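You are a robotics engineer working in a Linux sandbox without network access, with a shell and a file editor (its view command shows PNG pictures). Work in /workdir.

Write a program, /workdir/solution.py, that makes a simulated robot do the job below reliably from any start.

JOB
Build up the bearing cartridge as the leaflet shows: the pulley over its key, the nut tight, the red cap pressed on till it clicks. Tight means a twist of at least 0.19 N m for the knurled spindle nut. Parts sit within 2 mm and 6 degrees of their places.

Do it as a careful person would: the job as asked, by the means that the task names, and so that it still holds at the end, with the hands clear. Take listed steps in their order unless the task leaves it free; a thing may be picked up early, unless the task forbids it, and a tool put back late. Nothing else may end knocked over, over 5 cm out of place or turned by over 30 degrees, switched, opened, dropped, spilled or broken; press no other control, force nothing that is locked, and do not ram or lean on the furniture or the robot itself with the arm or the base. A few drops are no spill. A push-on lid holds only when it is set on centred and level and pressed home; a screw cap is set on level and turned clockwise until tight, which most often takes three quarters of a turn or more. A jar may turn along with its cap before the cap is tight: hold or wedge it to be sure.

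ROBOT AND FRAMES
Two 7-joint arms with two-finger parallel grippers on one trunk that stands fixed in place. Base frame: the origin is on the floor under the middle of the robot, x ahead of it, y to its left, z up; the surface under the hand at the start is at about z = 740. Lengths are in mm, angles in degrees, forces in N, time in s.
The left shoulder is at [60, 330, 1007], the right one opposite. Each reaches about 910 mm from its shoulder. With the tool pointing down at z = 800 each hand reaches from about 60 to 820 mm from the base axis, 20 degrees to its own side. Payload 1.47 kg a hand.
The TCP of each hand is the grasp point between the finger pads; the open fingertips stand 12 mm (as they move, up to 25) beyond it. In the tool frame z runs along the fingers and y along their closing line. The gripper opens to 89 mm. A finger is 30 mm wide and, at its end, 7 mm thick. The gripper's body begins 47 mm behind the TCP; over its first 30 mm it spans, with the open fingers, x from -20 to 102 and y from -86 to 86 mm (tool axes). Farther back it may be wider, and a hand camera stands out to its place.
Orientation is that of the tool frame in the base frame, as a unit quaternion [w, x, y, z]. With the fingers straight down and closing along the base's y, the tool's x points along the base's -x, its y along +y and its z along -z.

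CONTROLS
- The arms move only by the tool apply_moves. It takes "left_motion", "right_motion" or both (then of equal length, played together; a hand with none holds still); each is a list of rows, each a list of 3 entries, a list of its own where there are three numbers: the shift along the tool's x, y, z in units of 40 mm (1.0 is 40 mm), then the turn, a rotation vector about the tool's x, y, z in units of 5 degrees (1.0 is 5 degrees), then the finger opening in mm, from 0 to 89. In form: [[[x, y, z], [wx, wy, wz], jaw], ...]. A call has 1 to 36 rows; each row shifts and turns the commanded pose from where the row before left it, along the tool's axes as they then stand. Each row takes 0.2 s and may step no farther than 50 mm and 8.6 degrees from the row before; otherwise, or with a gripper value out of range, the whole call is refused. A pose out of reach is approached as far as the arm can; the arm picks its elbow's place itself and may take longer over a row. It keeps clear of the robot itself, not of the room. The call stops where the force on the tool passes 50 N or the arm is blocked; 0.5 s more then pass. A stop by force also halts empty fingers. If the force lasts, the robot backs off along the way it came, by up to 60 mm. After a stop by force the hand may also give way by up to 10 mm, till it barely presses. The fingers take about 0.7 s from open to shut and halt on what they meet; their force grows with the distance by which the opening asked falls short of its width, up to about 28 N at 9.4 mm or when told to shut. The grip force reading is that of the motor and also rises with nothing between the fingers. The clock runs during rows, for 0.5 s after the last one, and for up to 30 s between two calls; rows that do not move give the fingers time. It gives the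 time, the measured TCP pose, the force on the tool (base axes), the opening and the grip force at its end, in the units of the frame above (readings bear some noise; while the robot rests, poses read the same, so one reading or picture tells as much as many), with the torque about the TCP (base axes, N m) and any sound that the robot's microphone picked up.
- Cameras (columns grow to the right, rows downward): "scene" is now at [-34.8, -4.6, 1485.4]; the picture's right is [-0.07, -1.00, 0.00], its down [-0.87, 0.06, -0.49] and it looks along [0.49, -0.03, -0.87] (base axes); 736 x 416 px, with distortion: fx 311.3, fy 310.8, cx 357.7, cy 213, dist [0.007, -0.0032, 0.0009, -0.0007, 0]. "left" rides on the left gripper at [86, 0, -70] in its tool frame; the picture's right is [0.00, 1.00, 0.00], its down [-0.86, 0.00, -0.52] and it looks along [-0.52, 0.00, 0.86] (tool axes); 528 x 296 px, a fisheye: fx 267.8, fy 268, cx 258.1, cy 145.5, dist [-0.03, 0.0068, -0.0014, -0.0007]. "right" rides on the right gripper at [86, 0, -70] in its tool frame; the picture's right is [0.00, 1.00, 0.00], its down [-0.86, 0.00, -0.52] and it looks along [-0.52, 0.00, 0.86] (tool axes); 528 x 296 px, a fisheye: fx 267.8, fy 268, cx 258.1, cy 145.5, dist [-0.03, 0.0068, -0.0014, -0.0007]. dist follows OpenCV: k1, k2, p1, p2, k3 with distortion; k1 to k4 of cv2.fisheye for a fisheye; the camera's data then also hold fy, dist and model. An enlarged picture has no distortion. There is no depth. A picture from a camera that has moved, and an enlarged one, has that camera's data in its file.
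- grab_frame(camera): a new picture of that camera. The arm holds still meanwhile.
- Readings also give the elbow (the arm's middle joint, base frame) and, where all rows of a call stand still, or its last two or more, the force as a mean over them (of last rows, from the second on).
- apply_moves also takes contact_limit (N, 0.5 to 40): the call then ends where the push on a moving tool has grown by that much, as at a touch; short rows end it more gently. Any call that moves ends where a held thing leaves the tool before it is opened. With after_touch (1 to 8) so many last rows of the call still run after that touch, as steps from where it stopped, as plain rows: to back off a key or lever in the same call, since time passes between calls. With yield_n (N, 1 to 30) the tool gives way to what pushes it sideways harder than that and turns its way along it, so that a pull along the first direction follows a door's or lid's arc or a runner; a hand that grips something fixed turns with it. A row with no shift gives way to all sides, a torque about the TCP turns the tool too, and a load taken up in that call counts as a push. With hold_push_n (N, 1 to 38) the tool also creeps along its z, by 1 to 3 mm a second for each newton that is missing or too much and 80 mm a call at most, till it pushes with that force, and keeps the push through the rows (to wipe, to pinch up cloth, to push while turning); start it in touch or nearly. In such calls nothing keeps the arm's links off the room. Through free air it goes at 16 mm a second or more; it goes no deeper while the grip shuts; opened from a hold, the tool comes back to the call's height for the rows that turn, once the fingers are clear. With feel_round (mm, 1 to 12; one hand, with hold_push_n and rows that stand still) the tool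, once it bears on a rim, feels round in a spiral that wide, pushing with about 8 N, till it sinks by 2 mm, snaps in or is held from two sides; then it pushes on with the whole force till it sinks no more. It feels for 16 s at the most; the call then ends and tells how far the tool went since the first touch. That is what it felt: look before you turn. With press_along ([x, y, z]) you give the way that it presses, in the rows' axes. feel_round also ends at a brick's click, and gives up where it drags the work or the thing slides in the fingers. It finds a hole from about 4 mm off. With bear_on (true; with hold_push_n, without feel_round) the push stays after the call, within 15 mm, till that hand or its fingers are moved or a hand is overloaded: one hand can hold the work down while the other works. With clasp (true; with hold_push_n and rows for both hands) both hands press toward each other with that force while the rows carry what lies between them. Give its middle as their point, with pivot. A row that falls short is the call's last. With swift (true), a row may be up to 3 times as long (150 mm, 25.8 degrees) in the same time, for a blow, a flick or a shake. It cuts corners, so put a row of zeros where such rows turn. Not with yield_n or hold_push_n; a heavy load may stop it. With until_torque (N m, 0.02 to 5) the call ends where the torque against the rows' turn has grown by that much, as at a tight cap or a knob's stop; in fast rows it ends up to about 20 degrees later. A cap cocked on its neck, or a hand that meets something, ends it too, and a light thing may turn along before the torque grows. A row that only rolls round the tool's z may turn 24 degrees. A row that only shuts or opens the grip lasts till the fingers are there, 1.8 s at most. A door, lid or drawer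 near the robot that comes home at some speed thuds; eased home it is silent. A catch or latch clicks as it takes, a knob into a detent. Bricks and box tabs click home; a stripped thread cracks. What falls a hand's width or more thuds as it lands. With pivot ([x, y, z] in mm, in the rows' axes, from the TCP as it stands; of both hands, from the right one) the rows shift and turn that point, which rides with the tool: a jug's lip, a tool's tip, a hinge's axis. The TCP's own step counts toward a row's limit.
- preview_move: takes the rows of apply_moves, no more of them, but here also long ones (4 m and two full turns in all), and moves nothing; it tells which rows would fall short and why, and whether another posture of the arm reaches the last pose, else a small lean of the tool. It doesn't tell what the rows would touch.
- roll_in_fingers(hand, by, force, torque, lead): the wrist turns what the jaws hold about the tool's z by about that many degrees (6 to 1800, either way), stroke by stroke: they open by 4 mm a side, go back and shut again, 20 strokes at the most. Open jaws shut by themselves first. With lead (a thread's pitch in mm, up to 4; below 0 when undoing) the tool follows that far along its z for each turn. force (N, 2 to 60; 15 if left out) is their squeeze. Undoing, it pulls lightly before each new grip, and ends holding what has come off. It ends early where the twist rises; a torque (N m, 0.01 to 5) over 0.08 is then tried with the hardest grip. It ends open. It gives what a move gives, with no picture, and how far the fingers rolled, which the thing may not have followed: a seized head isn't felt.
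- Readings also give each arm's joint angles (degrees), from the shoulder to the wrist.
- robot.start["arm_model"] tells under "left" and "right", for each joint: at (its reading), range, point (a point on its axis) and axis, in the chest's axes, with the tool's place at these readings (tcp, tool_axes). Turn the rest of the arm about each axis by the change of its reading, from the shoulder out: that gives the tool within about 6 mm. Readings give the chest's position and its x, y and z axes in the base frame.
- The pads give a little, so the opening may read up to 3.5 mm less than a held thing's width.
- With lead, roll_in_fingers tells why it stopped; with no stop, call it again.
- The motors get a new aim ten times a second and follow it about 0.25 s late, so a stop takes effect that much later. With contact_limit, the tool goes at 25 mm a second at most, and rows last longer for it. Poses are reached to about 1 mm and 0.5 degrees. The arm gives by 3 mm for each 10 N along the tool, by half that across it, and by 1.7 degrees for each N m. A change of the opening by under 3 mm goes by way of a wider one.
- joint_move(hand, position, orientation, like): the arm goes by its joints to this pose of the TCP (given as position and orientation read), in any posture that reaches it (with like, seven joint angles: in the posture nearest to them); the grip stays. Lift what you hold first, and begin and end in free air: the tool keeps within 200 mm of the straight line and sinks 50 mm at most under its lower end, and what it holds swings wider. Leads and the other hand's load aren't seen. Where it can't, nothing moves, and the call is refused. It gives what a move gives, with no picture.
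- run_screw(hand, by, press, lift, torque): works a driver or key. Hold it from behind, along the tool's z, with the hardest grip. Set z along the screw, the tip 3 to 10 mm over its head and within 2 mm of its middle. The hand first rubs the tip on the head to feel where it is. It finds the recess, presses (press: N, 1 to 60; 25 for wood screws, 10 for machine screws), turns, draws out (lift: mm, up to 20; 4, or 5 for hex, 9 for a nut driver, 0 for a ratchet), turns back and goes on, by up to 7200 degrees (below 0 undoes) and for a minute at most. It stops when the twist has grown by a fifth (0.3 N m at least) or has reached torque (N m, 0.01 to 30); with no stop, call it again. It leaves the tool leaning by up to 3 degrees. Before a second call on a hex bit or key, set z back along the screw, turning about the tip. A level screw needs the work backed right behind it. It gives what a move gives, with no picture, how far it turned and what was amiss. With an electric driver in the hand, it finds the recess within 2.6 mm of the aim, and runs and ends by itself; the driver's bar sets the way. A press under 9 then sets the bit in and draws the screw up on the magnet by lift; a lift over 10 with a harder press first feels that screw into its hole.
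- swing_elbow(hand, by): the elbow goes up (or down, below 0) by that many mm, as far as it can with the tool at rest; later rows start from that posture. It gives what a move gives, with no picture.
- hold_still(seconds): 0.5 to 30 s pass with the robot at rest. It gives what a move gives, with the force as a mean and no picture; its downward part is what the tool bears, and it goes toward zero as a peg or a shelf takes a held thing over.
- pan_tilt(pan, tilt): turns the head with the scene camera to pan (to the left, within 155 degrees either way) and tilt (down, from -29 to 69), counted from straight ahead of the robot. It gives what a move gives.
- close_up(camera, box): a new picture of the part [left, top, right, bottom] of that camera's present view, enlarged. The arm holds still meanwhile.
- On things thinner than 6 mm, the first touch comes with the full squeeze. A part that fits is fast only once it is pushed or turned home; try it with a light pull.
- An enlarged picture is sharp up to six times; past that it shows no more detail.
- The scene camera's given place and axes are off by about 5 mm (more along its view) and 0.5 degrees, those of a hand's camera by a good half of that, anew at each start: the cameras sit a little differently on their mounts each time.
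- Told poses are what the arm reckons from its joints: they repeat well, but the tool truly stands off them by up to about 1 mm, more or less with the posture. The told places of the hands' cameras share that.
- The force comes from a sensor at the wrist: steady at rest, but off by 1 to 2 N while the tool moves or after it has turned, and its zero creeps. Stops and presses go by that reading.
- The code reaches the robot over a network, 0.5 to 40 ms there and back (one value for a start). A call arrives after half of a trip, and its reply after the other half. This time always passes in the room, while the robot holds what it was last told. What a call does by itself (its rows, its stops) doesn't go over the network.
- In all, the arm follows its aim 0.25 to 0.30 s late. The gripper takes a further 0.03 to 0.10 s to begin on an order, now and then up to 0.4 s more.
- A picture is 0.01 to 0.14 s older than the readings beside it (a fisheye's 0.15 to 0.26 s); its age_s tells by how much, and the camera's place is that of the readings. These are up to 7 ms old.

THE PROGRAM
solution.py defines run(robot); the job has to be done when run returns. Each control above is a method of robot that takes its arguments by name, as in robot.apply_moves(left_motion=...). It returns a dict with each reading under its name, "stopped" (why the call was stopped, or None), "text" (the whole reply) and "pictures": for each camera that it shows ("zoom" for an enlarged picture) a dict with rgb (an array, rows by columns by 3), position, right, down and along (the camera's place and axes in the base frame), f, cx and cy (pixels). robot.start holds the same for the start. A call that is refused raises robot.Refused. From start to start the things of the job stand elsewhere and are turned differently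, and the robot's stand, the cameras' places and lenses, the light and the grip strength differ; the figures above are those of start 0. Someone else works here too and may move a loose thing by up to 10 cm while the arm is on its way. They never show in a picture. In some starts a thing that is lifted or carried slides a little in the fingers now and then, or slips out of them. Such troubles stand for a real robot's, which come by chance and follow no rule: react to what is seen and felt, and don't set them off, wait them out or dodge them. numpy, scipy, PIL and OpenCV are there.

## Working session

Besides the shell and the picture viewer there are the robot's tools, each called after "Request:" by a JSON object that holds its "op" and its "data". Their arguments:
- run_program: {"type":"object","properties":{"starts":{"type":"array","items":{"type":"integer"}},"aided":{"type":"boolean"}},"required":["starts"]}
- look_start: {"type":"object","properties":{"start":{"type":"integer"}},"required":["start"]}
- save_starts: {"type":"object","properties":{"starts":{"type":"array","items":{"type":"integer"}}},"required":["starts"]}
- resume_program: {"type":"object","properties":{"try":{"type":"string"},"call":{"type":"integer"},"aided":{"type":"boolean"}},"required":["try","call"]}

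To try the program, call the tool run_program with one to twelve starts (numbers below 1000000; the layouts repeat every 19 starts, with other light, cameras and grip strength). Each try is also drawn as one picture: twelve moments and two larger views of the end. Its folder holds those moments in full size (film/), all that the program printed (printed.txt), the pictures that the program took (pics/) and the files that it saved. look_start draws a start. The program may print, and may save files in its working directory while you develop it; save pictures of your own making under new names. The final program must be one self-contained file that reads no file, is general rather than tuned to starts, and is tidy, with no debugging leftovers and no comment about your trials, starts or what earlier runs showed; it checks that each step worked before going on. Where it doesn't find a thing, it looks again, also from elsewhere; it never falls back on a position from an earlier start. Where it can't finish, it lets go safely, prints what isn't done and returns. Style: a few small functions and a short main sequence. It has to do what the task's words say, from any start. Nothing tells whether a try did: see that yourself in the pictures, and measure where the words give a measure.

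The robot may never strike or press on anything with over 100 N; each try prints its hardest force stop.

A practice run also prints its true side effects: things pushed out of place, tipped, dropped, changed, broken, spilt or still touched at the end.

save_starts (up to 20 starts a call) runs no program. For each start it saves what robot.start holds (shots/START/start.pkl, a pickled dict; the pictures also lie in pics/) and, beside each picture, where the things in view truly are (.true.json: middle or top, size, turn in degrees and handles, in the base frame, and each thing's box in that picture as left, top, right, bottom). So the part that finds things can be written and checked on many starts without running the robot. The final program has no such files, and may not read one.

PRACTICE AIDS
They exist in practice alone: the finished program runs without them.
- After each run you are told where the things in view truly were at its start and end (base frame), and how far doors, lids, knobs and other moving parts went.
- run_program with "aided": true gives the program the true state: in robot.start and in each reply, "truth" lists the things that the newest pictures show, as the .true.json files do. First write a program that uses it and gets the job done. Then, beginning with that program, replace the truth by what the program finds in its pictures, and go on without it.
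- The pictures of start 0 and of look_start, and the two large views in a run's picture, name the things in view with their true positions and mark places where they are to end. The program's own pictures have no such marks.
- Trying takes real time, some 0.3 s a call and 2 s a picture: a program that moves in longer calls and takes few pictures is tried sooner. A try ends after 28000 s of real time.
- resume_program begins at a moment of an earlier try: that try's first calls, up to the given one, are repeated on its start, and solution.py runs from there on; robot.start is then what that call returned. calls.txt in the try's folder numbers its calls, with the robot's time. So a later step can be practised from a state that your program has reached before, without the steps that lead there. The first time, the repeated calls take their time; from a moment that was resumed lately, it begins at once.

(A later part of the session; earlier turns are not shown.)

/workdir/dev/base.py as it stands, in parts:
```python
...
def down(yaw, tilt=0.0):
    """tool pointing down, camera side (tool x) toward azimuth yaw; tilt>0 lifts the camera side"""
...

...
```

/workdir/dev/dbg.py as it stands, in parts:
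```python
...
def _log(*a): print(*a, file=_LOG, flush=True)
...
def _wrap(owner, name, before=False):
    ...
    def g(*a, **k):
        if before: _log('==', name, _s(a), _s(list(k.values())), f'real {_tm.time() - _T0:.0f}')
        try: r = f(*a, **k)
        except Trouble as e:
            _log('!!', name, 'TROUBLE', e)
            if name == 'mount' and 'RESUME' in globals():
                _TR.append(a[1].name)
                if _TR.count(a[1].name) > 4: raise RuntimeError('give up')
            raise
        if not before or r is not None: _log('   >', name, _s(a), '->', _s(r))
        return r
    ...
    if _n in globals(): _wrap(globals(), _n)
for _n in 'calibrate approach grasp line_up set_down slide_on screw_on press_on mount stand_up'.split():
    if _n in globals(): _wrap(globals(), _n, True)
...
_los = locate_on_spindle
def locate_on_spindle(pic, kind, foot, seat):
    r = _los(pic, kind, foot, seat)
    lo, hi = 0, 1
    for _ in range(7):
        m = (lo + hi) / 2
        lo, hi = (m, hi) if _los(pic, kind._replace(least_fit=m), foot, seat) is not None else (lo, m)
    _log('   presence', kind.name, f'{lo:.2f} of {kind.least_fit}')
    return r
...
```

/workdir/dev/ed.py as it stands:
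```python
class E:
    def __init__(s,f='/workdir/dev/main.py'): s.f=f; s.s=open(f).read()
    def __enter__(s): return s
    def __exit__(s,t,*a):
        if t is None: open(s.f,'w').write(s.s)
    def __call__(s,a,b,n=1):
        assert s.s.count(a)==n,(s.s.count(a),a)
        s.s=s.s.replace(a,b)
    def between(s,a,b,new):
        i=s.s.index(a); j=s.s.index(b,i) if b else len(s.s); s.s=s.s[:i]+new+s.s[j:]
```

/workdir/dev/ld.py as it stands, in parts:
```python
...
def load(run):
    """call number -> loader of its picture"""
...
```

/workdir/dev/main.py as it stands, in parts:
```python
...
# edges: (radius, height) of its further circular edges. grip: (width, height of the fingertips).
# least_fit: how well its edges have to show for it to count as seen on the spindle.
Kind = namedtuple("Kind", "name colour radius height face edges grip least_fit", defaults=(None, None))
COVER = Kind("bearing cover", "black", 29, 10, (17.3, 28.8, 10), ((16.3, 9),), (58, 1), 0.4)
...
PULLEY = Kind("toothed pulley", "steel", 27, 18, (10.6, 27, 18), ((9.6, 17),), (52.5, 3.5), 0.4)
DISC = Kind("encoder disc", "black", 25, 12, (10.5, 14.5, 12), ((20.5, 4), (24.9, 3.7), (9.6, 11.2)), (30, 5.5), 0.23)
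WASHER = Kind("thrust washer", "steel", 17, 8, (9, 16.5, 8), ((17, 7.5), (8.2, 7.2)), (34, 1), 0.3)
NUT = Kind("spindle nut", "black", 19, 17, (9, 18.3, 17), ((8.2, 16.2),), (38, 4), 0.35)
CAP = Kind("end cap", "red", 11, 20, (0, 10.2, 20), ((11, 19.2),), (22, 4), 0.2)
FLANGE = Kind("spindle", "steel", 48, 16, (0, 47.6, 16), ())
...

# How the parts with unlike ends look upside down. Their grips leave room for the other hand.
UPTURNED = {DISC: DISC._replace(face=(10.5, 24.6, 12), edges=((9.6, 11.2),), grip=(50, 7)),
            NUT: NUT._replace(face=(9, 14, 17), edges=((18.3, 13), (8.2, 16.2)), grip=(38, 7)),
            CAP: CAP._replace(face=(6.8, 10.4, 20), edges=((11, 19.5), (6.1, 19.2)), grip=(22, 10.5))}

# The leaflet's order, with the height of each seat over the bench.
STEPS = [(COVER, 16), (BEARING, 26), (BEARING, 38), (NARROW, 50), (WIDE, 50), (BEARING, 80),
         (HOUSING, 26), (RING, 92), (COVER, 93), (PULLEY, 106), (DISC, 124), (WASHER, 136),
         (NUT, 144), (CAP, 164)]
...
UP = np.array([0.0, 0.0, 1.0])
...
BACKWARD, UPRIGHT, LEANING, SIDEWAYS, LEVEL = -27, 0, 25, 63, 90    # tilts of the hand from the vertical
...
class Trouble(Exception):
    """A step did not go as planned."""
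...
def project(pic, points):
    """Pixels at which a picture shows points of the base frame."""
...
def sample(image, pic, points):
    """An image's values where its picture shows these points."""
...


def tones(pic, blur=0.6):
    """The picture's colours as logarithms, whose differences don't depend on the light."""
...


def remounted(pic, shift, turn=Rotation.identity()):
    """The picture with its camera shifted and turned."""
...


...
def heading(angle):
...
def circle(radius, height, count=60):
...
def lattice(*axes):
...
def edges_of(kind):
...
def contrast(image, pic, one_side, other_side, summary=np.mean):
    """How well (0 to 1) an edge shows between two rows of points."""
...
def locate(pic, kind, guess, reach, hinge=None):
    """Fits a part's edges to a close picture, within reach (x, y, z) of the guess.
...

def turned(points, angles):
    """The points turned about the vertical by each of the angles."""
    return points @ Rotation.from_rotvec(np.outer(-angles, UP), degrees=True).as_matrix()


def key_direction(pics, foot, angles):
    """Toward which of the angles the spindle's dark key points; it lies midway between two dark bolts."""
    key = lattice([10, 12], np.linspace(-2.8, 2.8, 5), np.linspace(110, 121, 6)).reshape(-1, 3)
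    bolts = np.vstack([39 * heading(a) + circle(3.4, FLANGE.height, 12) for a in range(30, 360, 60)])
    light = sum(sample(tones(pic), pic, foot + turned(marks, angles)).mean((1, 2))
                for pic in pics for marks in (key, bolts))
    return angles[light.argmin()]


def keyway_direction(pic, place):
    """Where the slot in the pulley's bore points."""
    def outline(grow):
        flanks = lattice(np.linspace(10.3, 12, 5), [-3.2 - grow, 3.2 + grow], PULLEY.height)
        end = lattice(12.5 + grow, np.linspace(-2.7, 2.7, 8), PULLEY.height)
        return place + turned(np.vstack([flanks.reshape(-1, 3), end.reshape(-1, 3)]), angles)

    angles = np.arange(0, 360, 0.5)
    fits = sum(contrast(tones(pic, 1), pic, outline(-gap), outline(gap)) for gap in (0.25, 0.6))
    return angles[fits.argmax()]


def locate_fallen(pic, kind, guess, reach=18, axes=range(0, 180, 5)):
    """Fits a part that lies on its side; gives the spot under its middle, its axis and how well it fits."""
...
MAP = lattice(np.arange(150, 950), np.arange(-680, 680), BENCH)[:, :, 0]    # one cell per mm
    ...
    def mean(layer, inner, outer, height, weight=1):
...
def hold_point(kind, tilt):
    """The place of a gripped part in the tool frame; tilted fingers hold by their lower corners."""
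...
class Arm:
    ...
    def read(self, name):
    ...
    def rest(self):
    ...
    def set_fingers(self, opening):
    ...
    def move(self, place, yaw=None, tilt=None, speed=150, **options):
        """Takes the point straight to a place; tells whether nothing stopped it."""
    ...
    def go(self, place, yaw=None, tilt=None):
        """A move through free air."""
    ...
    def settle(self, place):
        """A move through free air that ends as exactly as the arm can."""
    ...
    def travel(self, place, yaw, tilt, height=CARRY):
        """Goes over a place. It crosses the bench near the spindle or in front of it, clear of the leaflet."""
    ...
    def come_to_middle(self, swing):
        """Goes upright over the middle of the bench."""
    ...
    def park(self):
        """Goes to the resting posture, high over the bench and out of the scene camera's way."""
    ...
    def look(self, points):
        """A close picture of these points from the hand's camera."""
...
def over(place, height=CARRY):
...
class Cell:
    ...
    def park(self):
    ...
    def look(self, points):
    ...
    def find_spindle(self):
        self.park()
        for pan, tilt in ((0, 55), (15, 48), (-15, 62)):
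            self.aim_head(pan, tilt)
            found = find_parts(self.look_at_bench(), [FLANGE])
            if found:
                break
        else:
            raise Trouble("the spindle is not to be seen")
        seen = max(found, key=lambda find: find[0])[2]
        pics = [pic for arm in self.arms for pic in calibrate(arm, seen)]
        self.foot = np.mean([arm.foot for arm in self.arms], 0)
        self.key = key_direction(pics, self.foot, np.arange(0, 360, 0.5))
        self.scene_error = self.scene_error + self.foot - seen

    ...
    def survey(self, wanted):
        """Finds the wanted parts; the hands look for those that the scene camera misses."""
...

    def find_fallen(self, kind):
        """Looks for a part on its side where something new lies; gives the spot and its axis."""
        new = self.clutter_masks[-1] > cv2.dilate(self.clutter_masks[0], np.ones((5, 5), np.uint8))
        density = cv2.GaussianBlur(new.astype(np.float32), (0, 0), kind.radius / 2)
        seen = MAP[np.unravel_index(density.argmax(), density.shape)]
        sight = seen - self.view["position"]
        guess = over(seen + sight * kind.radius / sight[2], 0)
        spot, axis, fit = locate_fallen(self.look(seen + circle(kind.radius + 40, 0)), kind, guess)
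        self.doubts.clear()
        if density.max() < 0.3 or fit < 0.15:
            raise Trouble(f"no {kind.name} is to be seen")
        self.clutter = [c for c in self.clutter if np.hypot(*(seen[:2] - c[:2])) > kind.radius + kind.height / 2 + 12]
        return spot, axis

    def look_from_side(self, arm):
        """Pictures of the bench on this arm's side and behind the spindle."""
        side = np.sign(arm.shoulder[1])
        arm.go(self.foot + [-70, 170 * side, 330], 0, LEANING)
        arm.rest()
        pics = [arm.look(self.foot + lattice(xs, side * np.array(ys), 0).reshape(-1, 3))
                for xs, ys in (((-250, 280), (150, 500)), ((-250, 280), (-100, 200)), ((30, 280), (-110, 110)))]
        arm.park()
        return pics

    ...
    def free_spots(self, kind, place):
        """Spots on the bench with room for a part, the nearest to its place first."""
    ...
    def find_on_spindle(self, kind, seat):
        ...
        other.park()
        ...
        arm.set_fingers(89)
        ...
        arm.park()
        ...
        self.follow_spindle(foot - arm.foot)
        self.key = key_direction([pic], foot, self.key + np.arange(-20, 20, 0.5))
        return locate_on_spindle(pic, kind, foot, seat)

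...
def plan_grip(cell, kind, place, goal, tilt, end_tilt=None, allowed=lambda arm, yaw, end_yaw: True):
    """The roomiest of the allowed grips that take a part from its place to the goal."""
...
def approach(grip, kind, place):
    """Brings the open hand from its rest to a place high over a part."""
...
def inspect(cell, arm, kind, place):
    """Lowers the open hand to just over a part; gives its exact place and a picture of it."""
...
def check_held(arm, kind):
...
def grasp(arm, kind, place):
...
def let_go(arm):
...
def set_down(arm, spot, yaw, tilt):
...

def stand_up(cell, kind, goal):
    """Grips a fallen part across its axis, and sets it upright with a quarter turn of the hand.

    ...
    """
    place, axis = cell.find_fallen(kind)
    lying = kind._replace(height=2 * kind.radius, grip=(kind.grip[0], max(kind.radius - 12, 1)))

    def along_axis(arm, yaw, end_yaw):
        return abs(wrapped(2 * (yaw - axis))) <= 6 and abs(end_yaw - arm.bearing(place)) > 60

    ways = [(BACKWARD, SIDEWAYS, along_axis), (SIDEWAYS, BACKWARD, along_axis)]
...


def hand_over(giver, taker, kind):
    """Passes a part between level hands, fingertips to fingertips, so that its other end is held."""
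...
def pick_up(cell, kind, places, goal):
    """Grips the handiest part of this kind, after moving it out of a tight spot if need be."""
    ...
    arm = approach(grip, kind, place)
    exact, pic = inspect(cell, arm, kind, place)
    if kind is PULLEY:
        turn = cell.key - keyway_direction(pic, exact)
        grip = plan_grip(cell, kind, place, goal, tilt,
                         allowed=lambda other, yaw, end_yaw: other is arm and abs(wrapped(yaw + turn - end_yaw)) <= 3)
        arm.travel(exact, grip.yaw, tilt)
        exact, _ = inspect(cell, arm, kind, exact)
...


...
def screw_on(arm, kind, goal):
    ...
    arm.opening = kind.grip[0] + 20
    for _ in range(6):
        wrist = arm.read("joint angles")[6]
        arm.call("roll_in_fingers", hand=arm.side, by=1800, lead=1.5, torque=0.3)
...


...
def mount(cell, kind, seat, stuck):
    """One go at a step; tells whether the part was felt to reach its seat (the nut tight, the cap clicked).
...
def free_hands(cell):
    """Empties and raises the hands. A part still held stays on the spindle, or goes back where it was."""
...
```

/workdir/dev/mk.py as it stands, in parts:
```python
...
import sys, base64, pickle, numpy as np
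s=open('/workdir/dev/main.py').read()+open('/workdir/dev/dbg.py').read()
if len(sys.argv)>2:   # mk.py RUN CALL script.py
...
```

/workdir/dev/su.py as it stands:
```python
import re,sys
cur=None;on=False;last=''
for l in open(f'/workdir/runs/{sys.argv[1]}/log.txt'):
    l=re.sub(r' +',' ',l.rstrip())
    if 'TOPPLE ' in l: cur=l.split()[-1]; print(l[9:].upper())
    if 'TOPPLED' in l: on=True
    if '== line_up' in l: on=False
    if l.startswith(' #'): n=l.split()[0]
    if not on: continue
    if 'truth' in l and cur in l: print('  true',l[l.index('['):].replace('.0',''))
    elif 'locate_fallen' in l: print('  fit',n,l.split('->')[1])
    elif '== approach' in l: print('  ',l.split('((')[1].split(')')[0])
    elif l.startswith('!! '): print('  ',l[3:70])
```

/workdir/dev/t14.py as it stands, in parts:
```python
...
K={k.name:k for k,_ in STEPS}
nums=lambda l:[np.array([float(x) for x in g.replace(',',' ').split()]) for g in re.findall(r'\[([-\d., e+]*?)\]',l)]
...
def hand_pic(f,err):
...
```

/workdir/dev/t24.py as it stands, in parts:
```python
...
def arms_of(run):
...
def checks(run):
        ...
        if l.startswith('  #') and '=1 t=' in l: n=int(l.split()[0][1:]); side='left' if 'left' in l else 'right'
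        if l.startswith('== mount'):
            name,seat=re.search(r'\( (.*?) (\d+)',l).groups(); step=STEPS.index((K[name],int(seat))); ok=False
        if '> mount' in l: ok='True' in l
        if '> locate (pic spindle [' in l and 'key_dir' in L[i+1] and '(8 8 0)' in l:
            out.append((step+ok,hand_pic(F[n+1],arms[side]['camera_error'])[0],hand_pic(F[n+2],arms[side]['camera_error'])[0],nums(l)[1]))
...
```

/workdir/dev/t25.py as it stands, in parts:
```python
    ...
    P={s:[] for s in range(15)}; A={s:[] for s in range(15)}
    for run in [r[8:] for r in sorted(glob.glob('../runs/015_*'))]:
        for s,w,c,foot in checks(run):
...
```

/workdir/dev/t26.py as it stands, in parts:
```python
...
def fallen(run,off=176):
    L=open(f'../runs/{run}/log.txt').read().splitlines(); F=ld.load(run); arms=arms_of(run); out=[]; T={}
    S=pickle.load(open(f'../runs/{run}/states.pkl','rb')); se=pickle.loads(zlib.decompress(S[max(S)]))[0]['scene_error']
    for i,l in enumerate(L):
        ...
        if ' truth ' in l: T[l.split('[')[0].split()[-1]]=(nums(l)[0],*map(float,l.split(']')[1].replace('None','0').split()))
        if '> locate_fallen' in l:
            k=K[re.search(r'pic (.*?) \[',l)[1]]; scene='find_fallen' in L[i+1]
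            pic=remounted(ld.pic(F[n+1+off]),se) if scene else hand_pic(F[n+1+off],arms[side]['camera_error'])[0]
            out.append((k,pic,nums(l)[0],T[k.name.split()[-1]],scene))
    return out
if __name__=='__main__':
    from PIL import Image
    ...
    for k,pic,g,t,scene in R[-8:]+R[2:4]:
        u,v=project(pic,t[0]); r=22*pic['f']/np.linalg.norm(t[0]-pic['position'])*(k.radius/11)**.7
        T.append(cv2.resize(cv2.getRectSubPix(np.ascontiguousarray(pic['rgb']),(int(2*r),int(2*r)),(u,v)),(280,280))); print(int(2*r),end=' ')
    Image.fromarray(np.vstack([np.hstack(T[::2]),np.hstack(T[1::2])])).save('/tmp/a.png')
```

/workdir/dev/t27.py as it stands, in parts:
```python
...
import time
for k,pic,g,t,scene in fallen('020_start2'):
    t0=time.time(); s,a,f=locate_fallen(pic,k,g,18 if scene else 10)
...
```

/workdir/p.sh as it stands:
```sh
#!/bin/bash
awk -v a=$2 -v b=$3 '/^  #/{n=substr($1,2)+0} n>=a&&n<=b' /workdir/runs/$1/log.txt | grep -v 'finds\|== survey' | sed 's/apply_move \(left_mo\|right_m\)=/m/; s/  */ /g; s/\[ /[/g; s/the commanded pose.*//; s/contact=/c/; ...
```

```bash
cd /workdir/dev && python3 - <<'EOF'
from ed import E
with E() as rep:
    rep.between('def hand_over(','def pick_up(','''def hand_over(giver, taker, kind):
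    """Passes a part between level hands, fingertips to fingertips, so that its other end is held."""
    meeting = over([420, 0], 290)
    yaws = {arm: -90 * np.sign(arm.shoulder[1]) for arm in (giver, taker)}
    ahead = heading(yaws[giver])
    try:
        for arm, yaw in yaws.items():
            arm.travel(meeting - 260 * heading(yaw), yaw, UPRIGHT, 290)
            arm.go(meeting - 30 * heading(yaw), yaw, LEVEL)
        place = giver.place - kind.height * ahead + taker.foot - giver.foot
        taker.settle(place + 20 * ahead)
        taker.move(place, speed=10, contact_limit=4)
        taker.set_fingers(kind.grip[0] - 12)
        check_held(taker, kind)
        let_go(giver)
    finally:
        for arm, yaw in yaws.items():
            arm.go(arm.place - 40 * heading(yaw))
            arm.go(meeting - 260 * heading(yaw), yaw, UPRIGHT)


def turn_over(cell, kind, place):
    """Sets a part that stands upside down the right way up, on a free spot."""
    upturned = UPTURNED[kind]
    giver = approach(plan_grip(cell, upturned, place, place, UPRIGHT), upturned, place)
    taker, = set(cell.arms) - {giver}
    grip, spot = max(((plan_grip(cell, kind, spot, spot, UPRIGHT, allowed=lambda arm, *_: arm is taker), spot)
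                      for spot in cell.free_spots(kind, place)), key=lambda option: option[0].room)
    taker.point = hold_point(kind._replace(grip=(kind.grip[0], kind.height - upturned.grip[1] + 1)), UPRIGHT)
    taker.opening, taker.origin = kind.grip[0] + 14, (spot, grip.yaw, UPRIGHT)
    grasp(giver, upturned, inspect(cell, giver, upturned, place)[0])
    giver.come_to_middle(giver.swing)
    hand_over(giver, taker, kind)
    giver.park()
    set_down(taker, *taker.origin)


''')
EOF
cat > flip.py <<'EOF'

_wrap(globals(), 'hand_over', True)
def RESUME(cell):
    cell.survey([k for k, _ in STEPS])
    for kind, lift, width in ((NUT, 11, 38), (DISC, 6, 50), (CAP, 10.5, 22), (COVER, 5.5, 58), (PULLEY, 9.5, 52.5)):
        _log('== TOPPLE', kind.name)
        place = [p for k, p in cell.parts if k is kind][0]
        other = kind._replace(grip=(width, 0))
        UPTURNED[other] = kind._replace(grip=(kind.grip[0], lift))
        turn_over(cell, other, place)
        arm = [a for a in cell.arms if not a.parked][0]
        place[:] = arm.origin[0]
        arm.point = hold_point(kind, UPRIGHT)
        for height, reach in ((kind.height - kind.grip[1] + 12, 5), (90, 12)):
            arm.go(place + height * UP); arm.rest()
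            arm.look(place + circle(kind.radius + reach + 2, kind.height)); _log('PIC', kind.name, cell.robot.n, arm.side, place)
        free_hands(cell); cell.park()
        cell.look(place + circle(kind.radius + 40, 0)); _log('PIC', kind.name, cell.robot.n, 'scene', place)
    _log('== survey 0 after call', cell.robot.n)
    cell.survey([k for k, _ in STEPS])
EOF
python3 mk.py 022_start30 43 flip.py
```

```text
(no output)
```

Request:
{"op": "resume_program", "data": {"try": "022_start30", "call": 43, "aided": true}}

```text
start 30: the program ran to its end; ended at 629 s after 247 calls; force stops 0; side effects: none; picture: runs/023_start30/film.png
truly, at the start (base frame, mm): bearing cover middle [281.0, 250.0, 745.0], turned 24.0 degrees; ball bearing middle [397.0, 225.0, 746.0], turned -92.0 degrees; ball bearing middle [317.0, -96.0, 746.0], turned -115.0 degrees; narrow spacer middle [548.0, -147.0, 755.0], turned 155.0 degrees; wide spacer middle [309.0, 159.0, 755.0], turned 142.0 degrees; ball bearing middle [250.0, -336.0, 746.0], turned -83.0 degrees; spindle housing middle [356.0, -363.0, 773.0], turned -90.0 degrees; brass distance ring middle [455.0, 199.0, 747.0], turned 88.0 degrees; bearing cover middle [605.0, -336.0, 745.0], turned -168.0 degrees; toothed pulley middle [259.0, 38.0, 749.0], turned 169.0 degrees; encoder disc middle [382.0, -226.0, 746.0], turned -8.0 degrees; thrust washer middle [531.0, -259.0, 744.0], turned 107.0 degrees; knurled spindle nut middle [329.0, -23.0, 749.0], turned 89.0 degrees; end cap middle [342.0, 83.0, 750.0], turned 16.0 degrees; upright spindle middle [441.0, -30.0, 828.0], turned -90.0 degrees; blue plug gauge middle [363.0, -517.0, 778.0], turned -84.0 degrees
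truly, at the end (base frame, mm): bearing cover middle [281.0, 250.0, 745.0], turned 24.0 degrees; ball bearing middle [397.0, 225.0, 746.0], turned -92.0 degrees; ball bearing middle [317.0, -96.0, 746.0], turned -115.0 degrees; narrow spacer middle [548.0, -147.0, 755.0], turned 155.0 degrees; wide spacer middle [309.0, 159.0, 755.0], turned 142.0 degrees; ball bearing middle [250.0, -336.0, 746.0], turned -83.0 degrees; spindle housing middle [356.0, -363.0, 773.0], turned -90.0 degrees; brass distance ring middle [455.0, 199.0, 747.0], turned 88.0 degrees; bearing cover middle [392.0, 90.0, 745.0], turned 132.0 degrees; toothed pulley middle [272.0, -29.0, 749.0], turned -167.0 degrees; encoder disc middle [513.0, 330.0, 746.0], turned 26.0 degrees; thrust washer middle [531.0, -259.0, 744.0], turned 107.0 degrees; knurled spindle nut middle [471.0, -149.0, 748.0], turned -133.0 degrees; end cap middle [472.0, 131.0, 750.0], turned 13.0 degrees
```

```bash
cd /workdir; ./p.sh 023_start30 16 46 140
```

```text
 #16 m1 p[330.3 -22.6 774.9] F[-0.2 -0.2 -0.3] w52.0 
 #17 m1 p[329.7 -22.6 775.9] F[0.2 -0.5 0.3] w38.1 
 #18 m7 p[329. -21.2 966.5] F[0. -0.1 -1.2] w38.1 
 #19 m6 p[420.1 65.9 1054.5] F[0.1 0. -1.4] w38.1 
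== hand_over (left right spindle nut) () real 153
 #20 m8 p[420.2 259.9 1064.3] F[-0.1 -0.2 -1.1] w38.1 
 #21 m19 p[419.7 64.5 1030.3] F[0.3 -0.3 -0.8] w38.1 q[30 -4 -26 144 92 86 -140]
 #22 m19 p[419.4 -260.1 1061.3] F[2.1 0.7 1.5] w52.0 q[18 -22 -6 123 -2 79 -77]
 #23 m19 p[421. -60.7 1030.4] F[1.6 -0.5 1.3] w52.0 q[38 -4 -34 144 92 85 -140]
 #24 m2 p[418.5 -4.5 1030.7] F[1.5 -0.7 1.2] w52.0 
 #25 m1 p[419.6 -4.6 1030.9] F[1.3 -0.6 1.3] w52.0 
 #26 m1 p[419.5 -4.5 1029.7] F[1.4 -0.5 1.2] w52.0 
 #27 m10 c4 p[419.8 14.6 1030.8] F[0. -0.2 0.1] w52.0 q[44 -1 -26 141 103 78 -141]
 #28 m1 p[419.7 14.6 1030.6] F[1.4 0. 0. ] w38.1 
 #29 m1 p[419.3 64.8 1030.2] F[0.2 -0.4 0.2] w49.9 
 #30 m2 p[419.1 105.2 1030.6] F[0.1 -0.5 0.2] w49.9 
 #31 m19 p[420.2 259.1 1064.4] F[0. -0.3 0. ] w49.9 q[12 -22 -1 122 0 79 -79]
 #32 m2 p[418.8 -25. 1030.2] F[0. 0. 0.1] w38.1 
 #33 m19 p[420.9 -260.6 1062.2] F[0.6 1.3 -1. ] w38.1 q[18 -22 -6 123 -2 79 -77]
 #34 m7 p[420.5 66. 1054.9] F[0. -0.1 -0.2] w49.9 
 #35 joint_move p[399.5 330.3 1220. ] F[0.2 0. -0.2] w49.9 q[0 -19 0 94 0 105 0]
== set_down (right [471.2 -149.5 739.8] 23.71 0) () real 226
 #36 m14 p[471. -148.9 962.8] F[1.4 1.5 0. ] w38.1 q[16 -3 7 121 0 62 0]
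 #37 m6 p[469.8 -150. 800.6] F[1.3 1.7 -0.2] w38.1 
 #38 m15 c4 p[471.6 -149.3 771.8] F[0.2 -0.1 0. ] w38.1 q[17 16 7 133 -4 30 3] STOP touch
 #39 m1 p[471.4 -149.2 771.8] F[0.1 -0.2 -0.1] w49.9 
 #40 m1 p[470.9 -149.6 792.7] F[0.2 0. -0.1] w49.9 
 #41 m1 p[471.2 -149.7 792.8] F[0. 0.1 -0.1] w49.9 
 truth knurled spindle nut [471.0, -149.0, 748.0] -133.0 180
PIC spindle nut 42 right [471.2 -149.5 739.8]
 #43 m3 p[471.3 -149.5 857.9] F[0.1 0. -0.4] w49.9 
 #44 m1 p[471.4 -149.4 857.7] F[-0.1 0.1 0. ] w49.9 
PIC spindle nut 45 right [471.2 -149.5 739.8]
 #46 m1 p[471.3 -149.4 857.7] F[0. 0. 0.] w49.9 
```

```bash
cd /workdir/dev && grep -o '^== [a-z_]*\|real [0-9]*$' ../runs/023_start30/log.txt | tr '\n' ' ' | sed 's/== //g; s/real //g'; grep 'truth.* 180$' ../runs/023_start30/log.txt | cut -c12-; grep finds ../runs/023_start30/log.txt | tail -3 | grep -o ' \(spindle_nut\|encoder_disc\|end_cap\)[^ ]*' | tr -d '\n'; cat > t28.py <<'EOF'
from t26 import *
from PIL import Image
run='023_start30'; F=ld.load(run); arms=arms_of(run)
S=pickle.load(open(f'../runs/{run}/states.pkl','rb')); se=pickle.loads(zlib.decompress(S[max(S)]))[0]['scene_error']
P=[]
for l in open(f'../runs/{run}/log.txt'):
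    if l.startswith('PIC'):
        name,n,side=re.search(r'PIC (.*?) (\d+) (\w+)',l).groups(); f=F[int(n)+43]
        P.append((K[name],remounted(ld.pic(f),se) if side=='scene' else hand_pic(f,arms[side]['camera_error'])[0],nums(l)[0]))
if __name__=='__main__':
    T=[]
    for k,pic,g in P[::3]:
        u=UPTURNED.get(k,k); p,_,f=locate(pic,u,g,(5,5,0)); im=(255*(pic['rgb']/255.)**.6).astype(np.uint8).copy()
        for r,h in edges_of(u):
            for a,b in project(pic,p+circle(r,h,16)): cv2.circle(im,(int(round(a)),int(round(b))),1,(0,255,0),-1)
        T.append(cv2.resize(im,(300,300)))
    Image.fromarray(np.hstack(T)).save('/tmp/a.png'); print()
    for k,pic,g in P:
        print(k.name,f'{locate(pic,k,g,(8,8,0))[2]:.2f} {locate(pic,UPTURNED.get(k,k),g,(8,8,0))[2]:.2f}',f'{locate_fallen(pic,k,g)[2]:.2f}' if pic['position'][2]>1400 else '',end='; ')
EOF
python3 t28.py
```

```text
survey  approach 63 grasp 143 hand_over 153 set_down 226  approach 256 grasp 337 hand_over 354 set_down 432  approach 476 grasp 586 hand_over 604 set_down 689  approach 723 grasp 815 hand_over 835 set_down 906  approach 939 grasp 1026 hand_over 1043 set_down 1112 survey survey  knurled spindle nut [471.0, -149.0, 748.0] -133.0 180
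 encoder disc [513.0, 330.0, 746.0] 26.0 180
 end cap [472.0, 131.0, 750.0] 13.0 180
 bearing cover [392.0, 90.0, 745.0] 132.0 180
 toothed pulley [272.0, -29.0, 749.0] -167.0 180
 encoder_disc:0.69@472,-151 encoder_disc:0.31@507,325 spindle_nut:0.31@380,86 spindle_nut:0.58@470,-148 spindle_nut:0.33@505,325 end_cap:0.85@473,131 encoder_disc:0.54@472,-152 spindle_nut:0.51@471,-148 end_cap:0.86@471,130 encoder_disc:0.55@468,-151 spindle_nut:0.86@471,-150 end_cap:0.86@473,129
spindle nut 0.47 0.50 ; spindle nut 0.47 0.53 ; spindle nut 0.32 0.38 0.26; encoder disc 0.28 0.54 ; encoder disc 0.29 0.58 ; encoder disc 0.21 0.42 0.26; end cap 0.45 0.50 ; end cap 0.42 0.50 ; end cap 0.41 0.45 0.29; bearing cover 0.44 0.44 ; bearing cover 0.52 0.52 ; bearing cover 0.47 0.47 0.21; toothed pulley 0.47 0.47 ; toothed pulley 0.52 0.52 ; toothed pulley 0.56 0.56 0.20; 
```

View /tmp/a.png

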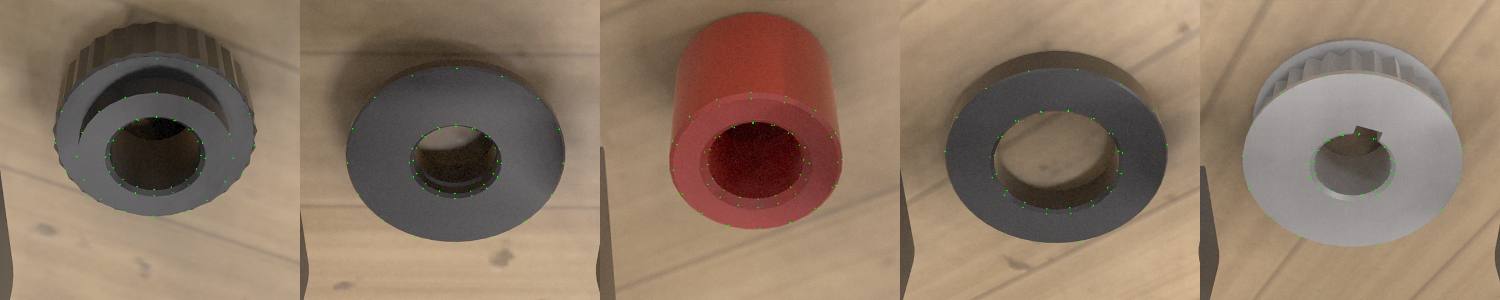

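```bash
cd /workdir/dev && cat > t29.py <<'EOF'
from t28 import *
import collections
U={DISC: DISC._replace(face=(10.5, 24.6, 12), edges=((9.6, 11.2),)),
   NUT: NUT._replace(face=(9, 14.2, 17), edges=((18.5, 13), (8.2, 16.2))),
   CAP: CAP._replace(face=(6.2, 10.9, 19.2), edges=())}
def w(pic,k,g,reach=8):
    u=U[k]; p,_,f=locate(pic,u,g,(reach,reach,0))
    return [f]+[contrast(tones(pic,1),pic,*(p+circle(r+d,h) for d in(-.5,.5))) for r,h in edges_of(u)]+[locate(pic,k,g,(reach,reach,0))[2]]
def inspections(run):
    L=open(f'../runs/{run}/log.txt').read().splitlines(); F=ld.load(run); arms=arms_of(run)
    for l in L:
        if l.startswith('  #'): n=int(l.split()[0][1:])
        if l.startswith('== approach'): side=l.split('((')[1].split()[1]
        if '> locate' in l and ('(12 12 0)' in l or '(5 5 0)' in l):
            k=K[re.search(r'pic (.*?) \[',l)[1]]; g=nums(l)[1]
            if k in U and g[2]<745 and float(l.split()[-1][:-1])>.25: yield k,hand_pic(F[n+1],arms[side]['camera_error'])[0],g,n,'far' if '12 12' in l else 'near'
if __name__=='__main__':
    np.set_printoptions(precision=2)
    D=collections.defaultdict(list)
    for run in [r[8:] for r in sorted(glob.glob('../runs/015_*')+glob.glob('../runs/022_*'))]:
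        for k,pic,g,n,d in inspections(run): D[k.name,'FLIP' if run=='022_start23' and k is NUT and n>710 else 'up',d].append(w(pic,k,g))
    for i,(k,pic,g) in enumerate(P[:9]): D[k.name,'FLIP',('near','far','scene')[i%3]].append(w(pic,k,g))
    for run in ('020_start2','021_start2'):
        for k,pic,g,t,scene in fallen(run):
            if k is CAP and scene: D[k.name,'lying','scene'].append(w(pic,k,g,18))
    for k in sorted(D): v=np.array(D[k]); print(*k,len(v),v.min(0) if 'FLIP' in k else v.max(0), f'diff {(v[:,0]-v[:,-1]).min():.2f}..{(v[:,0]-v[:,-1]).max():.2f}')
EOF
python3 t29.py
```

```text
encoder disc FLIP far 1 [0.58 0.6  0.61 0.57 0.29] diff 0.29..0.29
encoder disc FLIP near 1 [0.54 0.59 0.62 0.55 0.28] diff 0.26..0.26
encoder disc FLIP scene 1 [0.42 0.4  0.57 0.51 0.21] diff 0.21..0.21
encoder disc up far 14 [0.47 0.73 0.58 0.54 0.49] diff -0.16..-0.01
encoder disc up near 13 [0.43 0.66 0.43 0.57 0.46] diff -0.09..-0.02
end cap FLIP far 1 [0.56 0.7  0.56 0.42] diff 0.15..0.15
end cap FLIP near 1 [0.56 0.68 0.61 0.45] diff 0.11..0.11
end cap FLIP scene 1 [0.56 0.7  0.61 0.41] diff 0.16..0.16
end cap lying scene 9 [0.27 0.31 0.61 0.44] diff -0.17..-0.00
end cap up far 12 [0.3  0.07 0.63 0.59] diff -0.33..-0.13
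end cap up near 11 [0.31 0.11 0.64 0.54] diff -0.27..-0.17
spindle nut FLIP far 2 [0.49 0.72 0.3  0.58 0.5  0.45] diff 0.04..0.04
spindle nut FLIP near 2 [0.47 0.67 0.47 0.4  0.67 0.45] diff 0.03..0.03
spindle nut FLIP scene 1 [0.37 0.42 0.43 0.43 0.52 0.32] diff 0.05..0.05
spindle nut up far 12 [0.39 0.75 0.11 0.28 0.57 0.62] diff -0.25..-0.16
spindle nut up near 12 [0.38 0.74 0.11 0.26 0.68 0.61] diff -0.25..-0.20
```

```bash
cd /workdir/dev && python3 - <<'EOF'
from ed import E
with E() as rep:
    rep.between('# How the parts with unlike','# The leaflet','''# The parts with unlike ends, upside down. These grips leave the lower half to the other hand.
UPTURNED = {DISC: DISC._replace(face=(10.5, 24.6, 12), edges=((9.6, 11.2),), grip=(50, 7), least_fit=0.35),
            NUT: NUT._replace(face=(9, 14.2, 17), edges=((18.5, 13), (8.2, 16.2)), grip=(38, 7), least_fit=0.29),
            CAP: CAP._replace(face=(6.2, 10.9, 19.2), edges=(), grip=(22, 10.5))}

''')
    rep('for it to count as seen on the spindle.','for it to count as seen.')
    rep('def locate_on_spindle(','''def upside_down(pic, kind, place):
    """Whether the part at this place looks more like its upturned self."""
    def margin(shape):
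        return locate(pic, shape, place, (4, 4, 0))[2] - shape.least_fit

    return kind in UPTURNED and margin(UPTURNED[kind]) > margin(kind)


def locate_on_spindle(''')
    rep.between('    def find_fallen(','    def look_from_side','''    def find_fallen(self, kind):
        """Looks for a part where something new lies; gives the spot and its axis, or None if it is upside down."""
        self.doubts.clear()
        new = self.clutter_masks[-1] > cv2.dilate(self.clutter_masks[0], np.ones((5, 5), np.uint8))
        density = cv2.GaussianBlur(new.astype(np.float32), (0, 0), kind.radius / 2)
        seen = MAP[np.unravel_index(density.argmax(), density.shape)]
        sight = seen - self.view["position"]
        guess = over(seen + sight * kind.radius / sight[2], 0)
        pic = self.look(seen + circle(kind.radius + 40, 0))
        finds = [locate_fallen(pic, kind, guess)]
        if kind in UPTURNED:
            spot, _, fit = locate(pic, UPTURNED[kind], guess, (25, 25, 0))
            finds.append((spot, None, fit))
        spot, axis, fit = max(finds, key=lambda find: find[2])
        if density.max() < 0.3 or fit < 0.15:
            raise Trouble(f"no {kind.name} is to be seen")
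        self.clutter = [c for c in self.clutter if np.hypot(*(seen[:2] - c[:2])) > kind.radius + kind.height / 2 + 12]
        return spot, axis

''')
    rep('def stand_up(cell, kind, goal):','def stand_up(cell, kind, place, axis, goal):')
    rep('    place, axis = cell.find_fallen(kind)\n    lying','    lying')
    rep('''        stand_up(cell, kind, goal)
''','''        place, axis = cell.find_fallen(kind)
        if axis is None:
            turn_over(cell, kind, place)
        else:
            stand_up(cell, kind, place, axis, goal)
''')
    rep('''    grip, spot = max(((plan_grip(cell, kind, spot, spot, UPRIGHT, allowed=lambda arm, *_: arm is taker), spot)
                      for spot in cell.free_spots(kind, place)), key=lambda option: option[0].room)
''','''    spots = cell.free_spots(kind, over([420, taker.shoulder[1] / 2], 0))[:8]
    grip, spot = max(((plan_grip(cell, kind, spot, spot, UPRIGHT, allowed=lambda arm, *_: arm is taker), spot)
                      for spot in spots + [place]), key=lambda option: option[0].room)
''')
    rep('''    exact, pic = inspect(cell, arm, kind, place)
''','''    exact, pic = inspect(cell, arm, kind, place)
    if upside_down(pic, kind, exact):
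        arm.park()
        turn_over(cell, kind, place)
        raise Trouble(f"the {kind.name} lay upside down")
''')
with E('/workdir/dev/dbg.py') as rep:
    rep("mount stand_up'","mount stand_up turn_over hand_over'")
EOF
cat > flip2.py <<'EOF'

def RESUME(cell):
    cell.clutter_masks = [_pk.loads(_zl.decompress(_b64.b64decode(MASK)))]
    cell.mounted = STEPS[:10]
    globals()['line_up'] = lambda cell, grip, kind: (_ for _ in ()).throw(Trouble('GOT'))
    for kind, seat in STEPS[10:]:
        _log('== TOPPLE', kind.name); _log('== TOPPLED')
        for _ in range(0 if kind is WASHER else 4):
            got = False
            try: mount(cell, kind, seat, None)
            except Trouble as t: print(kind.name, t); got = 'GOT' in str(t)
            free_hands(cell); cell.park()
            if got: break
        cell.mounted.append((kind, seat))
EOF
python3 - <<'EOF'
import pickle,zlib,base64
S=pickle.load(open('../runs/022_start30/states.pkl','rb')); c=pickle.loads(zlib.decompress(S[max(S)]))[0]
open('flip2.py','a').write(f"\nMASK={base64.b64encode(zlib.compress(pickle.dumps(c['clutter_masks'][0])))!r}\n")
print(list(pickle.load(open('../runs/023_start30/states.pkl','rb'))))
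EOF
```

```text
[1, 229]
```

```bash
cd /workdir/dev && cat > flip2.py <<'EOF'

def RESUME(cell):
    globals()['line_up'] = lambda cell, grip, kind: (_ for _ in ()).throw(Trouble('GOT'))
    for kind, seat in (STEPS[12], STEPS[13], STEPS[10]):
        _log('== TOPPLE', kind.name); _log('== TOPPLED')
        for _ in range(4):
            got = False
            try: mount(cell, kind, seat, None)
            except Trouble as t: print(kind.name, t); got = 'GOT' in str(t)
            free_hands(cell); cell.park()
            if got: break
EOF
python3 mk.py 023_start30 229 flip2.py
```

```text
(no output)
```

Request:
{"op": "resume_program", "data": {"try": "023_start30", "call": 272, "aided": true}}

```text
start 30: the program ran to its end; ended at 1103 s after 290 calls; force stops 0; side effects: none; picture: runs/024_start30/film.png
truly, at the start (base frame, mm): bearing cover middle [281.0, 250.0, 745.0], turned 24.0 degrees; ball bearing middle [397.0, 225.0, 746.0], turned -92.0 degrees; ball bearing middle [317.0, -96.0, 746.0], turned -115.0 degrees; narrow spacer middle [548.0, -147.0, 755.0], turned 155.0 degrees; wide spacer middle [309.0, 159.0, 755.0], turned 142.0 degrees; ball bearing middle [250.0, -336.0, 746.0], turned -83.0 degrees; spindle housing middle [356.0, -363.0, 773.0], turned -90.0 degrees; brass distance ring middle [455.0, 199.0, 747.0], turned 88.0 degrees; bearing cover middle [605.0, -336.0, 745.0], turned -168.0 degrees; toothed pulley middle [259.0, 38.0, 749.0], turned 169.0 degrees; encoder disc middle [382.0, -226.0, 746.0], turned -8.0 degrees; thrust washer middle [531.0, -259.0, 744.0], turned 107.0 degrees; knurled spindle nut middle [329.0, -23.0, 749.0], turned 89.0 degrees; end cap middle [342.0, 83.0, 750.0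], turned 16.0 degrees; upright spindle middle [441.0, -30.0, 828.0], turned -90.0 degrees; blue plug gauge middle [363.0, -517.0, 778.0], turned -84.0 degrees
truly, at the end (base frame, mm): bearing cover middle [281.0, 250.0, 745.0], turned 24.0 degrees; ball bearing middle [397.0, 225.0, 746.0], turned -92.0 degrees; ball bearing middle [317.0, -96.0, 746.0], turned -115.0 degrees; narrow spacer middle [548.0, -147.0, 755.0], turned 155.0 degrees; wide spacer middle [309.0, 159.0, 755.0], turned 142.0 degrees; ball bearing middle [250.0, -336.0, 746.0], turned -83.0 degrees; spindle housing middle [356.0, -363.0, 773.0], turned -90.0 degrees; brass distance ring middle [455.0, 199.0, 747.0], turned 88.0 degrees; bearing cover middle [392.0, 90.0, 745.0], turned 132.0 degrees; toothed pulley middle [272.0, -29.0, 749.0], turned -167.0 degrees; encoder disc middle [431.0, -229.0, 746.0], turned -50.0 degrees; thrust washer middle [531.0, -259.0, 744.0], turned 107.0 degrees; knurled spindle nut middle [512.0, 251.0, 749.0], turned 82.0 degrees; end cap middle [472.0, -149.0, 750.0], turned -15.0 degrees
spindle nut the spindle nut lay upside down
spindle nut GOT
end cap the end cap lay upside down
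end cap GOT
encoder disc GOT
```

```bash
cd /workdir; python3 dev/su.py 024_start30; grep -o '^== [a-z_]*\|real [0-9]*$' runs/024_start30/log.txt | tr '\n' ' ' | sed 's/== //g; s/real //g' | cut -c1-400
```

```text
 SPINDLE NUT
  true [471, -149, 748] -133 180
   23.83 right 23.70 0 38.26 0
   24.18 right 23.70 0 23.70 0
   mount TROUBLE the spindle nut lay upside down
  true [512, 251, 749] 81 0
   23.39 left -64.89 0 -43.32 0
   mount TROUBLE GOT
 END CAP
   23.42 left -25.95 0 -43.32 0
   24.12 left -25.95 0 -25.95 0
   mount TROUBLE the end cap lay upside down
  true [471, -149, 750] -16 0
   23.83 right 23.72 0 38.26 0
   mount TROUBLE GOT
 ENCODER DISC
  fit #228  ([502.7 322.9 740. ] 30 0.25)
   23.69 left -39.99 0 -39.99 0
  true [431, -229, 746] -50 0
   23.48 right 15.27 0 38.26 0
   mount TROUBLE GOT
  mount 758 survey approach 816 turn_over 847 approach 849 grasp 892 hand_over 907 set_down 983 mount 1008 survey approach 1064 grasp 1087 set_down 1099   mount 1112 survey approach 1165 turn_over 1191 approach 1192 grasp 1231 hand_over 1245 set_down 1324 mount 1352 survey approach 1408 grasp 1432 set_down 1440   mount 1452 survey turn_over 1515 approach 1516 grasp 1559 hand_over 1573 set_down 164
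```

```bash
cd /workdir && for r in runs/022_*; do echo $r $(tail -1 $r/log.txt | cut -c1-14) $(stat -c %y $r/log.txt | cut -c12-19); done; grep -h presence runs/022_*/log.txt | python3 -c "
import sys,collections
D=collections.defaultdict(list)
for l in sys.stdin:
    w=l.split(); D[' '.join(w[1:-3]),w[-1]].append(float(w[-3]))
for k,v in D.items(): t=float(k[1]); print(k,[x for x in sorted(v) if x<t],[x for x in sorted(v) if x>=t][:3])
"; grep -h 'roll_in' runs/022_start{26,28,30,33,36,37}/log.txt | grep -o 'rolled: [0-9]*' | tr -d '\n' | sed 's/rolled://g'
```

```text
runs/022_start23 END real 12532 05:06:35
runs/022_start26 END real 1637. 02:04:58
runs/022_start28 END real 1388. 02:00:22
runs/022_start30 END real 1348. 01:59:46
runs/022_start33 END real 1589. 02:04:10
runs/022_start36 END real 1448. 02:01:23
runs/022_start37 END real 1778. 02:06:54
('bearing cover', '0.4') [0.12, 0.23, 0.24, 0.26] [0.48, 0.48, 0.49]
('ball bearing', '0.3') [0.17, 0.19, 0.2] [0.38, 0.4, 0.41]
('narrow spacer', '0.27') [0.14] [0.34, 0.36, 0.37]
('wide spacer', '0.27') [] [0.31, 0.4, 0.47]
('spindle housing', '0.35') [0.2] [0.46, 0.46, 0.46]
('brass ring', '0.27') [0.17] [0.3, 0.34, 0.35]
('toothed pulley', '0.4') [] [0.48, 0.52, 0.56]
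('encoder disc', '0.23') [] [0.31, 0.32, 0.33]
('thrust washer', '0.3') [0.17] [0.36, 0.38, 0.39]
('spindle nut', '0.35') [0.2] [0.42, 0.43, 0.43]
('end cap', '0.2') [0.11] [0.23, 0.27, 0.29]
 1050 910 183 1050 900 206 1050 900 184 1060 900 183 1050 900 208 1060 900 184
```

```bash
cd /workdir && for r in runs/015_* runs/020_* runs/022_start{26,28,30,33,36,37}; do echo ${r:5} $(grep key_direction $r/log.txt | sed 's/.*-> //' | tail -4 | tr '\n' ' ') $(grep -h 'roll_in' $r/log.txt | tail -1 | grep -o 'rolled: [0-9.]* | strokes: [0-9]*'); done; ls runs/022_start28; grep -rn -i 'tight\|twist' runs/022_start28/*.txt | grep -v log.txt | head
```

```text
015_start0 180.00 180.00 177.00 177.00 rolled: 220.0 | strokes: 4
015_start15 180.00 180.00 180.00 179.50 rolled: 183.0 | strokes: 4
015_start2 180.00 180.00 179.50 179.50 rolled: 182.0 | strokes: 4
015_start6 179.50 179.50 175.50 175.50 rolled: 205.0 | strokes: 4
015_start8 180.00 180.00 175.00 175.00 rolled: 205.0 | strokes: 4
020_start2 179.50 179.50 179.50 179.50 rolled: 181.0 | strokes: 4
022_start26 180.00 180.00 180.00 180.00 rolled: 183.0 | strokes: 4
022_start28 180.00 180.00 170.50 171.00 rolled: 206.0 | strokes: 4
022_start30 180.00 180.00 176.00 176.00 rolled: 184.0 | strokes: 4
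022_start33 211.00 230.50 238.50 238.50 rolled: 183.0 | strokes: 4
022_start36 180.00 180.00 177.00 177.00 rolled: 208.0 | strokes: 4
022_start37 180.00 180.00 174.50 174.50 rolled: 184.0 | strokes: 4
calls.txt
film
film.png
log.txt
pics
printed.txt
solution.py
states.pkl
```

```bash
cd /workdir/dev && grep key_direction ../runs/022_start33/log.txt | sed 's/.*-> //' | tr '\n' ' '; cat > t30.py <<'EOF'
from t24 import *
def checks2(run):
    L=open(f'../runs/{run}/log.txt').read().splitlines(); F=ld.load(run); arms=arms_of(run); out=[]
    for i,l in enumerate(L):
        if l.startswith('  #') and '=1 t=' in l: n=int(l.split()[0][1:]); side='left' if 'left' in l else 'right'
        if l.startswith('== mount'):
            name,seat=re.search(r'\( (.*?) (\d+)',l).groups(); step=STEPS.index((K[name],int(seat))); ok=False
        if '> mount' in l: ok='True' in l
        if '> locate (pic spindle [' in l and 'key_dir' in L[i+1] and '(8 8 0)' in l:
            out.append((step+ok,hand_pic(F[n+1],arms[side]['camera_error'])[0],nums(l)[1],float(l.split()[-1][:-1])))
    return out
if __name__=='__main__':
    np.set_printoptions(precision=2,linewidth=200)
    key = lattice([10, 12], np.linspace(-2.8, 2.8, 5), np.linspace(110, 121, 6)).reshape(-1, 3)
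    bolts = np.vstack([39 * heading(a) + circle(3.4, FLANGE.height, 12) for a in range(30, 360, 60)])
    A=180+np.arange(-20,20,.5); print()
    for run in [r[8:] for r in sorted(glob.glob('../runs/022_*'))]:
        o=[]
        for s,pic,foot,fit in checks2(run):
            b,k=(sample(tones(pic), pic, foot + turned(m, A)).mean((1, 2)) for m in (bolts,key))
            o.append((np.median(b)-b.min(),abs(A[b.argmin()]-180) if s<12 else 0,np.ptp(k),fit))
        o=np.array(o); print(run,'bolt depth min',o[:,0].min().round(2),'err',o[:,1].max(),'key ptp max',o[:,2].max().round(2),'flange fit min',o[:,3].min())
EOF
python3 t30.py
```

```text
180.00 180.00 180.00 180.00 180.00 180.00 180.00 180.00 180.00 180.00 180.00 180.00 180.00 199.50 211.00 230.50 238.50 238.50 
022_start23 bolt depth min 0.43 err 0.5 key ptp max 0.73 flange fit min 0.34
022_start26 bolt depth min 0.42 err 0.0 key ptp max 0.46 flange fit min 0.37
022_start28 bolt depth min 0.43 err 0.0 key ptp max 0.39 flange fit min 0.36
022_start30 bolt depth min 0.44 err 0.5 key ptp max 0.8 flange fit min 0.38
022_start33 bolt depth min 0.32 err 0.5 key ptp max 1.02 flange fit min 0.32
022_start36 bolt depth min 0.44 err 0.0 key ptp max 0.56 flange fit min 0.35
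022_start37 bolt depth min 0.42 err 0.0 key ptp max 0.59 flange fit min 0.41
```

```bash
cd /workdir/dev && python3 - <<'EOF'
from ed import E
with E() as rep:
    rep.between('def key_direction(','def keyway_direction','''def key_direction(pics, foot, marks, angles):
    """Toward which of the angles the spindle's key points, going by these dark marks."""
    light = sum(sample(tones(pic), pic, foot + turned(marks, angles)).mean((1, 2)) for pic in pics)
    return angles[light.argmin()]


''')
    rep('''def turned(points, angles):''','''# Dark marks on the spindle with its key toward x: the key lies midway between two bolts.
KEY = lattice([10, 12], np.linspace(-2.8, 2.8, 5), np.linspace(110, 121, 6)).reshape(-1, 3)
BOLTS = np.vstack([39 * heading(angle) + circle(3.4, FLANGE.height, 12) for angle in range(30, 360, 60)])


def turned(points, angles):''')
    rep('''        self.key = key_direction(pics, self.foot, np.arange(0, 360, 0.5))
''','''        between_bolts = key_direction(pics, self.foot, BOLTS, np.arange(0, 60, 0.5))
        self.key = key_direction(pics, self.foot, KEY, between_bolts + np.arange(0, 360, 60))
''')
    rep('key_direction([pic], foot, self.key + np.arange(-20, 20, 0.5))','key_direction([pic], foot, BOLTS, self.key + np.arange(-30, 30, 0.5))')
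    rep('    for _ in range(6):\n        wrist','    for _ in range(4):\n        wrist')
with E('/workdir/dev/dbg.py') as rep:
    rep("if name == 'mount' and 'RESUME' in globals():","if name == 'mount' and ('RESUME' in globals() or 'tight' in str(e)):")
    rep("_TR.count(a[1].name) > 4","_TR.count(a[1].name) > (1 if 'tight' in str(e) else 4)")
EOF
cat > t31.py <<'EOF'
from t24 import *
np.set_printoptions(precision=1)
for run in [r[8:] for r in sorted(glob.glob('../runs/022_*')+glob.glob('../runs/015_*'))]:
    F=ld.load(run); arms=arms_of(run); ks=[k for k in sorted(F) if k<44 and ld.pic(F[k])['position'][2]<1400]
    S=pickle.load(open(f'../runs/{run}/states.pkl','rb')); foot=pickle.loads(zlib.decompress(S[43]))[0]['foot']
    pics=[hand_pic(F[k],arms['left' if i<5 else 'right']['camera_error'])[0] for i,k in enumerate(ks)]
    b=key_direction(pics,foot,BOLTS,np.arange(0,60,.5)); A=b+np.arange(0,360,60)
    light=sum(sample(tones(pic), pic, foot + turned(KEY, A)).mean((1, 2)) for pic in pics)
    print(key_direction(pics,foot,KEY,A),round(np.diff(np.sort(light))[0].item(),1),end='; ')
EOF
python3 t31.py; python3 mk.py
```

```text
180.0 3.7; 180.0 4.1; 180.0 5.0; 180.0 3.7; 180.0 3.8; 181.5 3.4; 182.0 3.1; 180.5 3.5; 180.0 3.8; 180.0 3.4; 181.0 3.8; 180.0 4.6; 
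```

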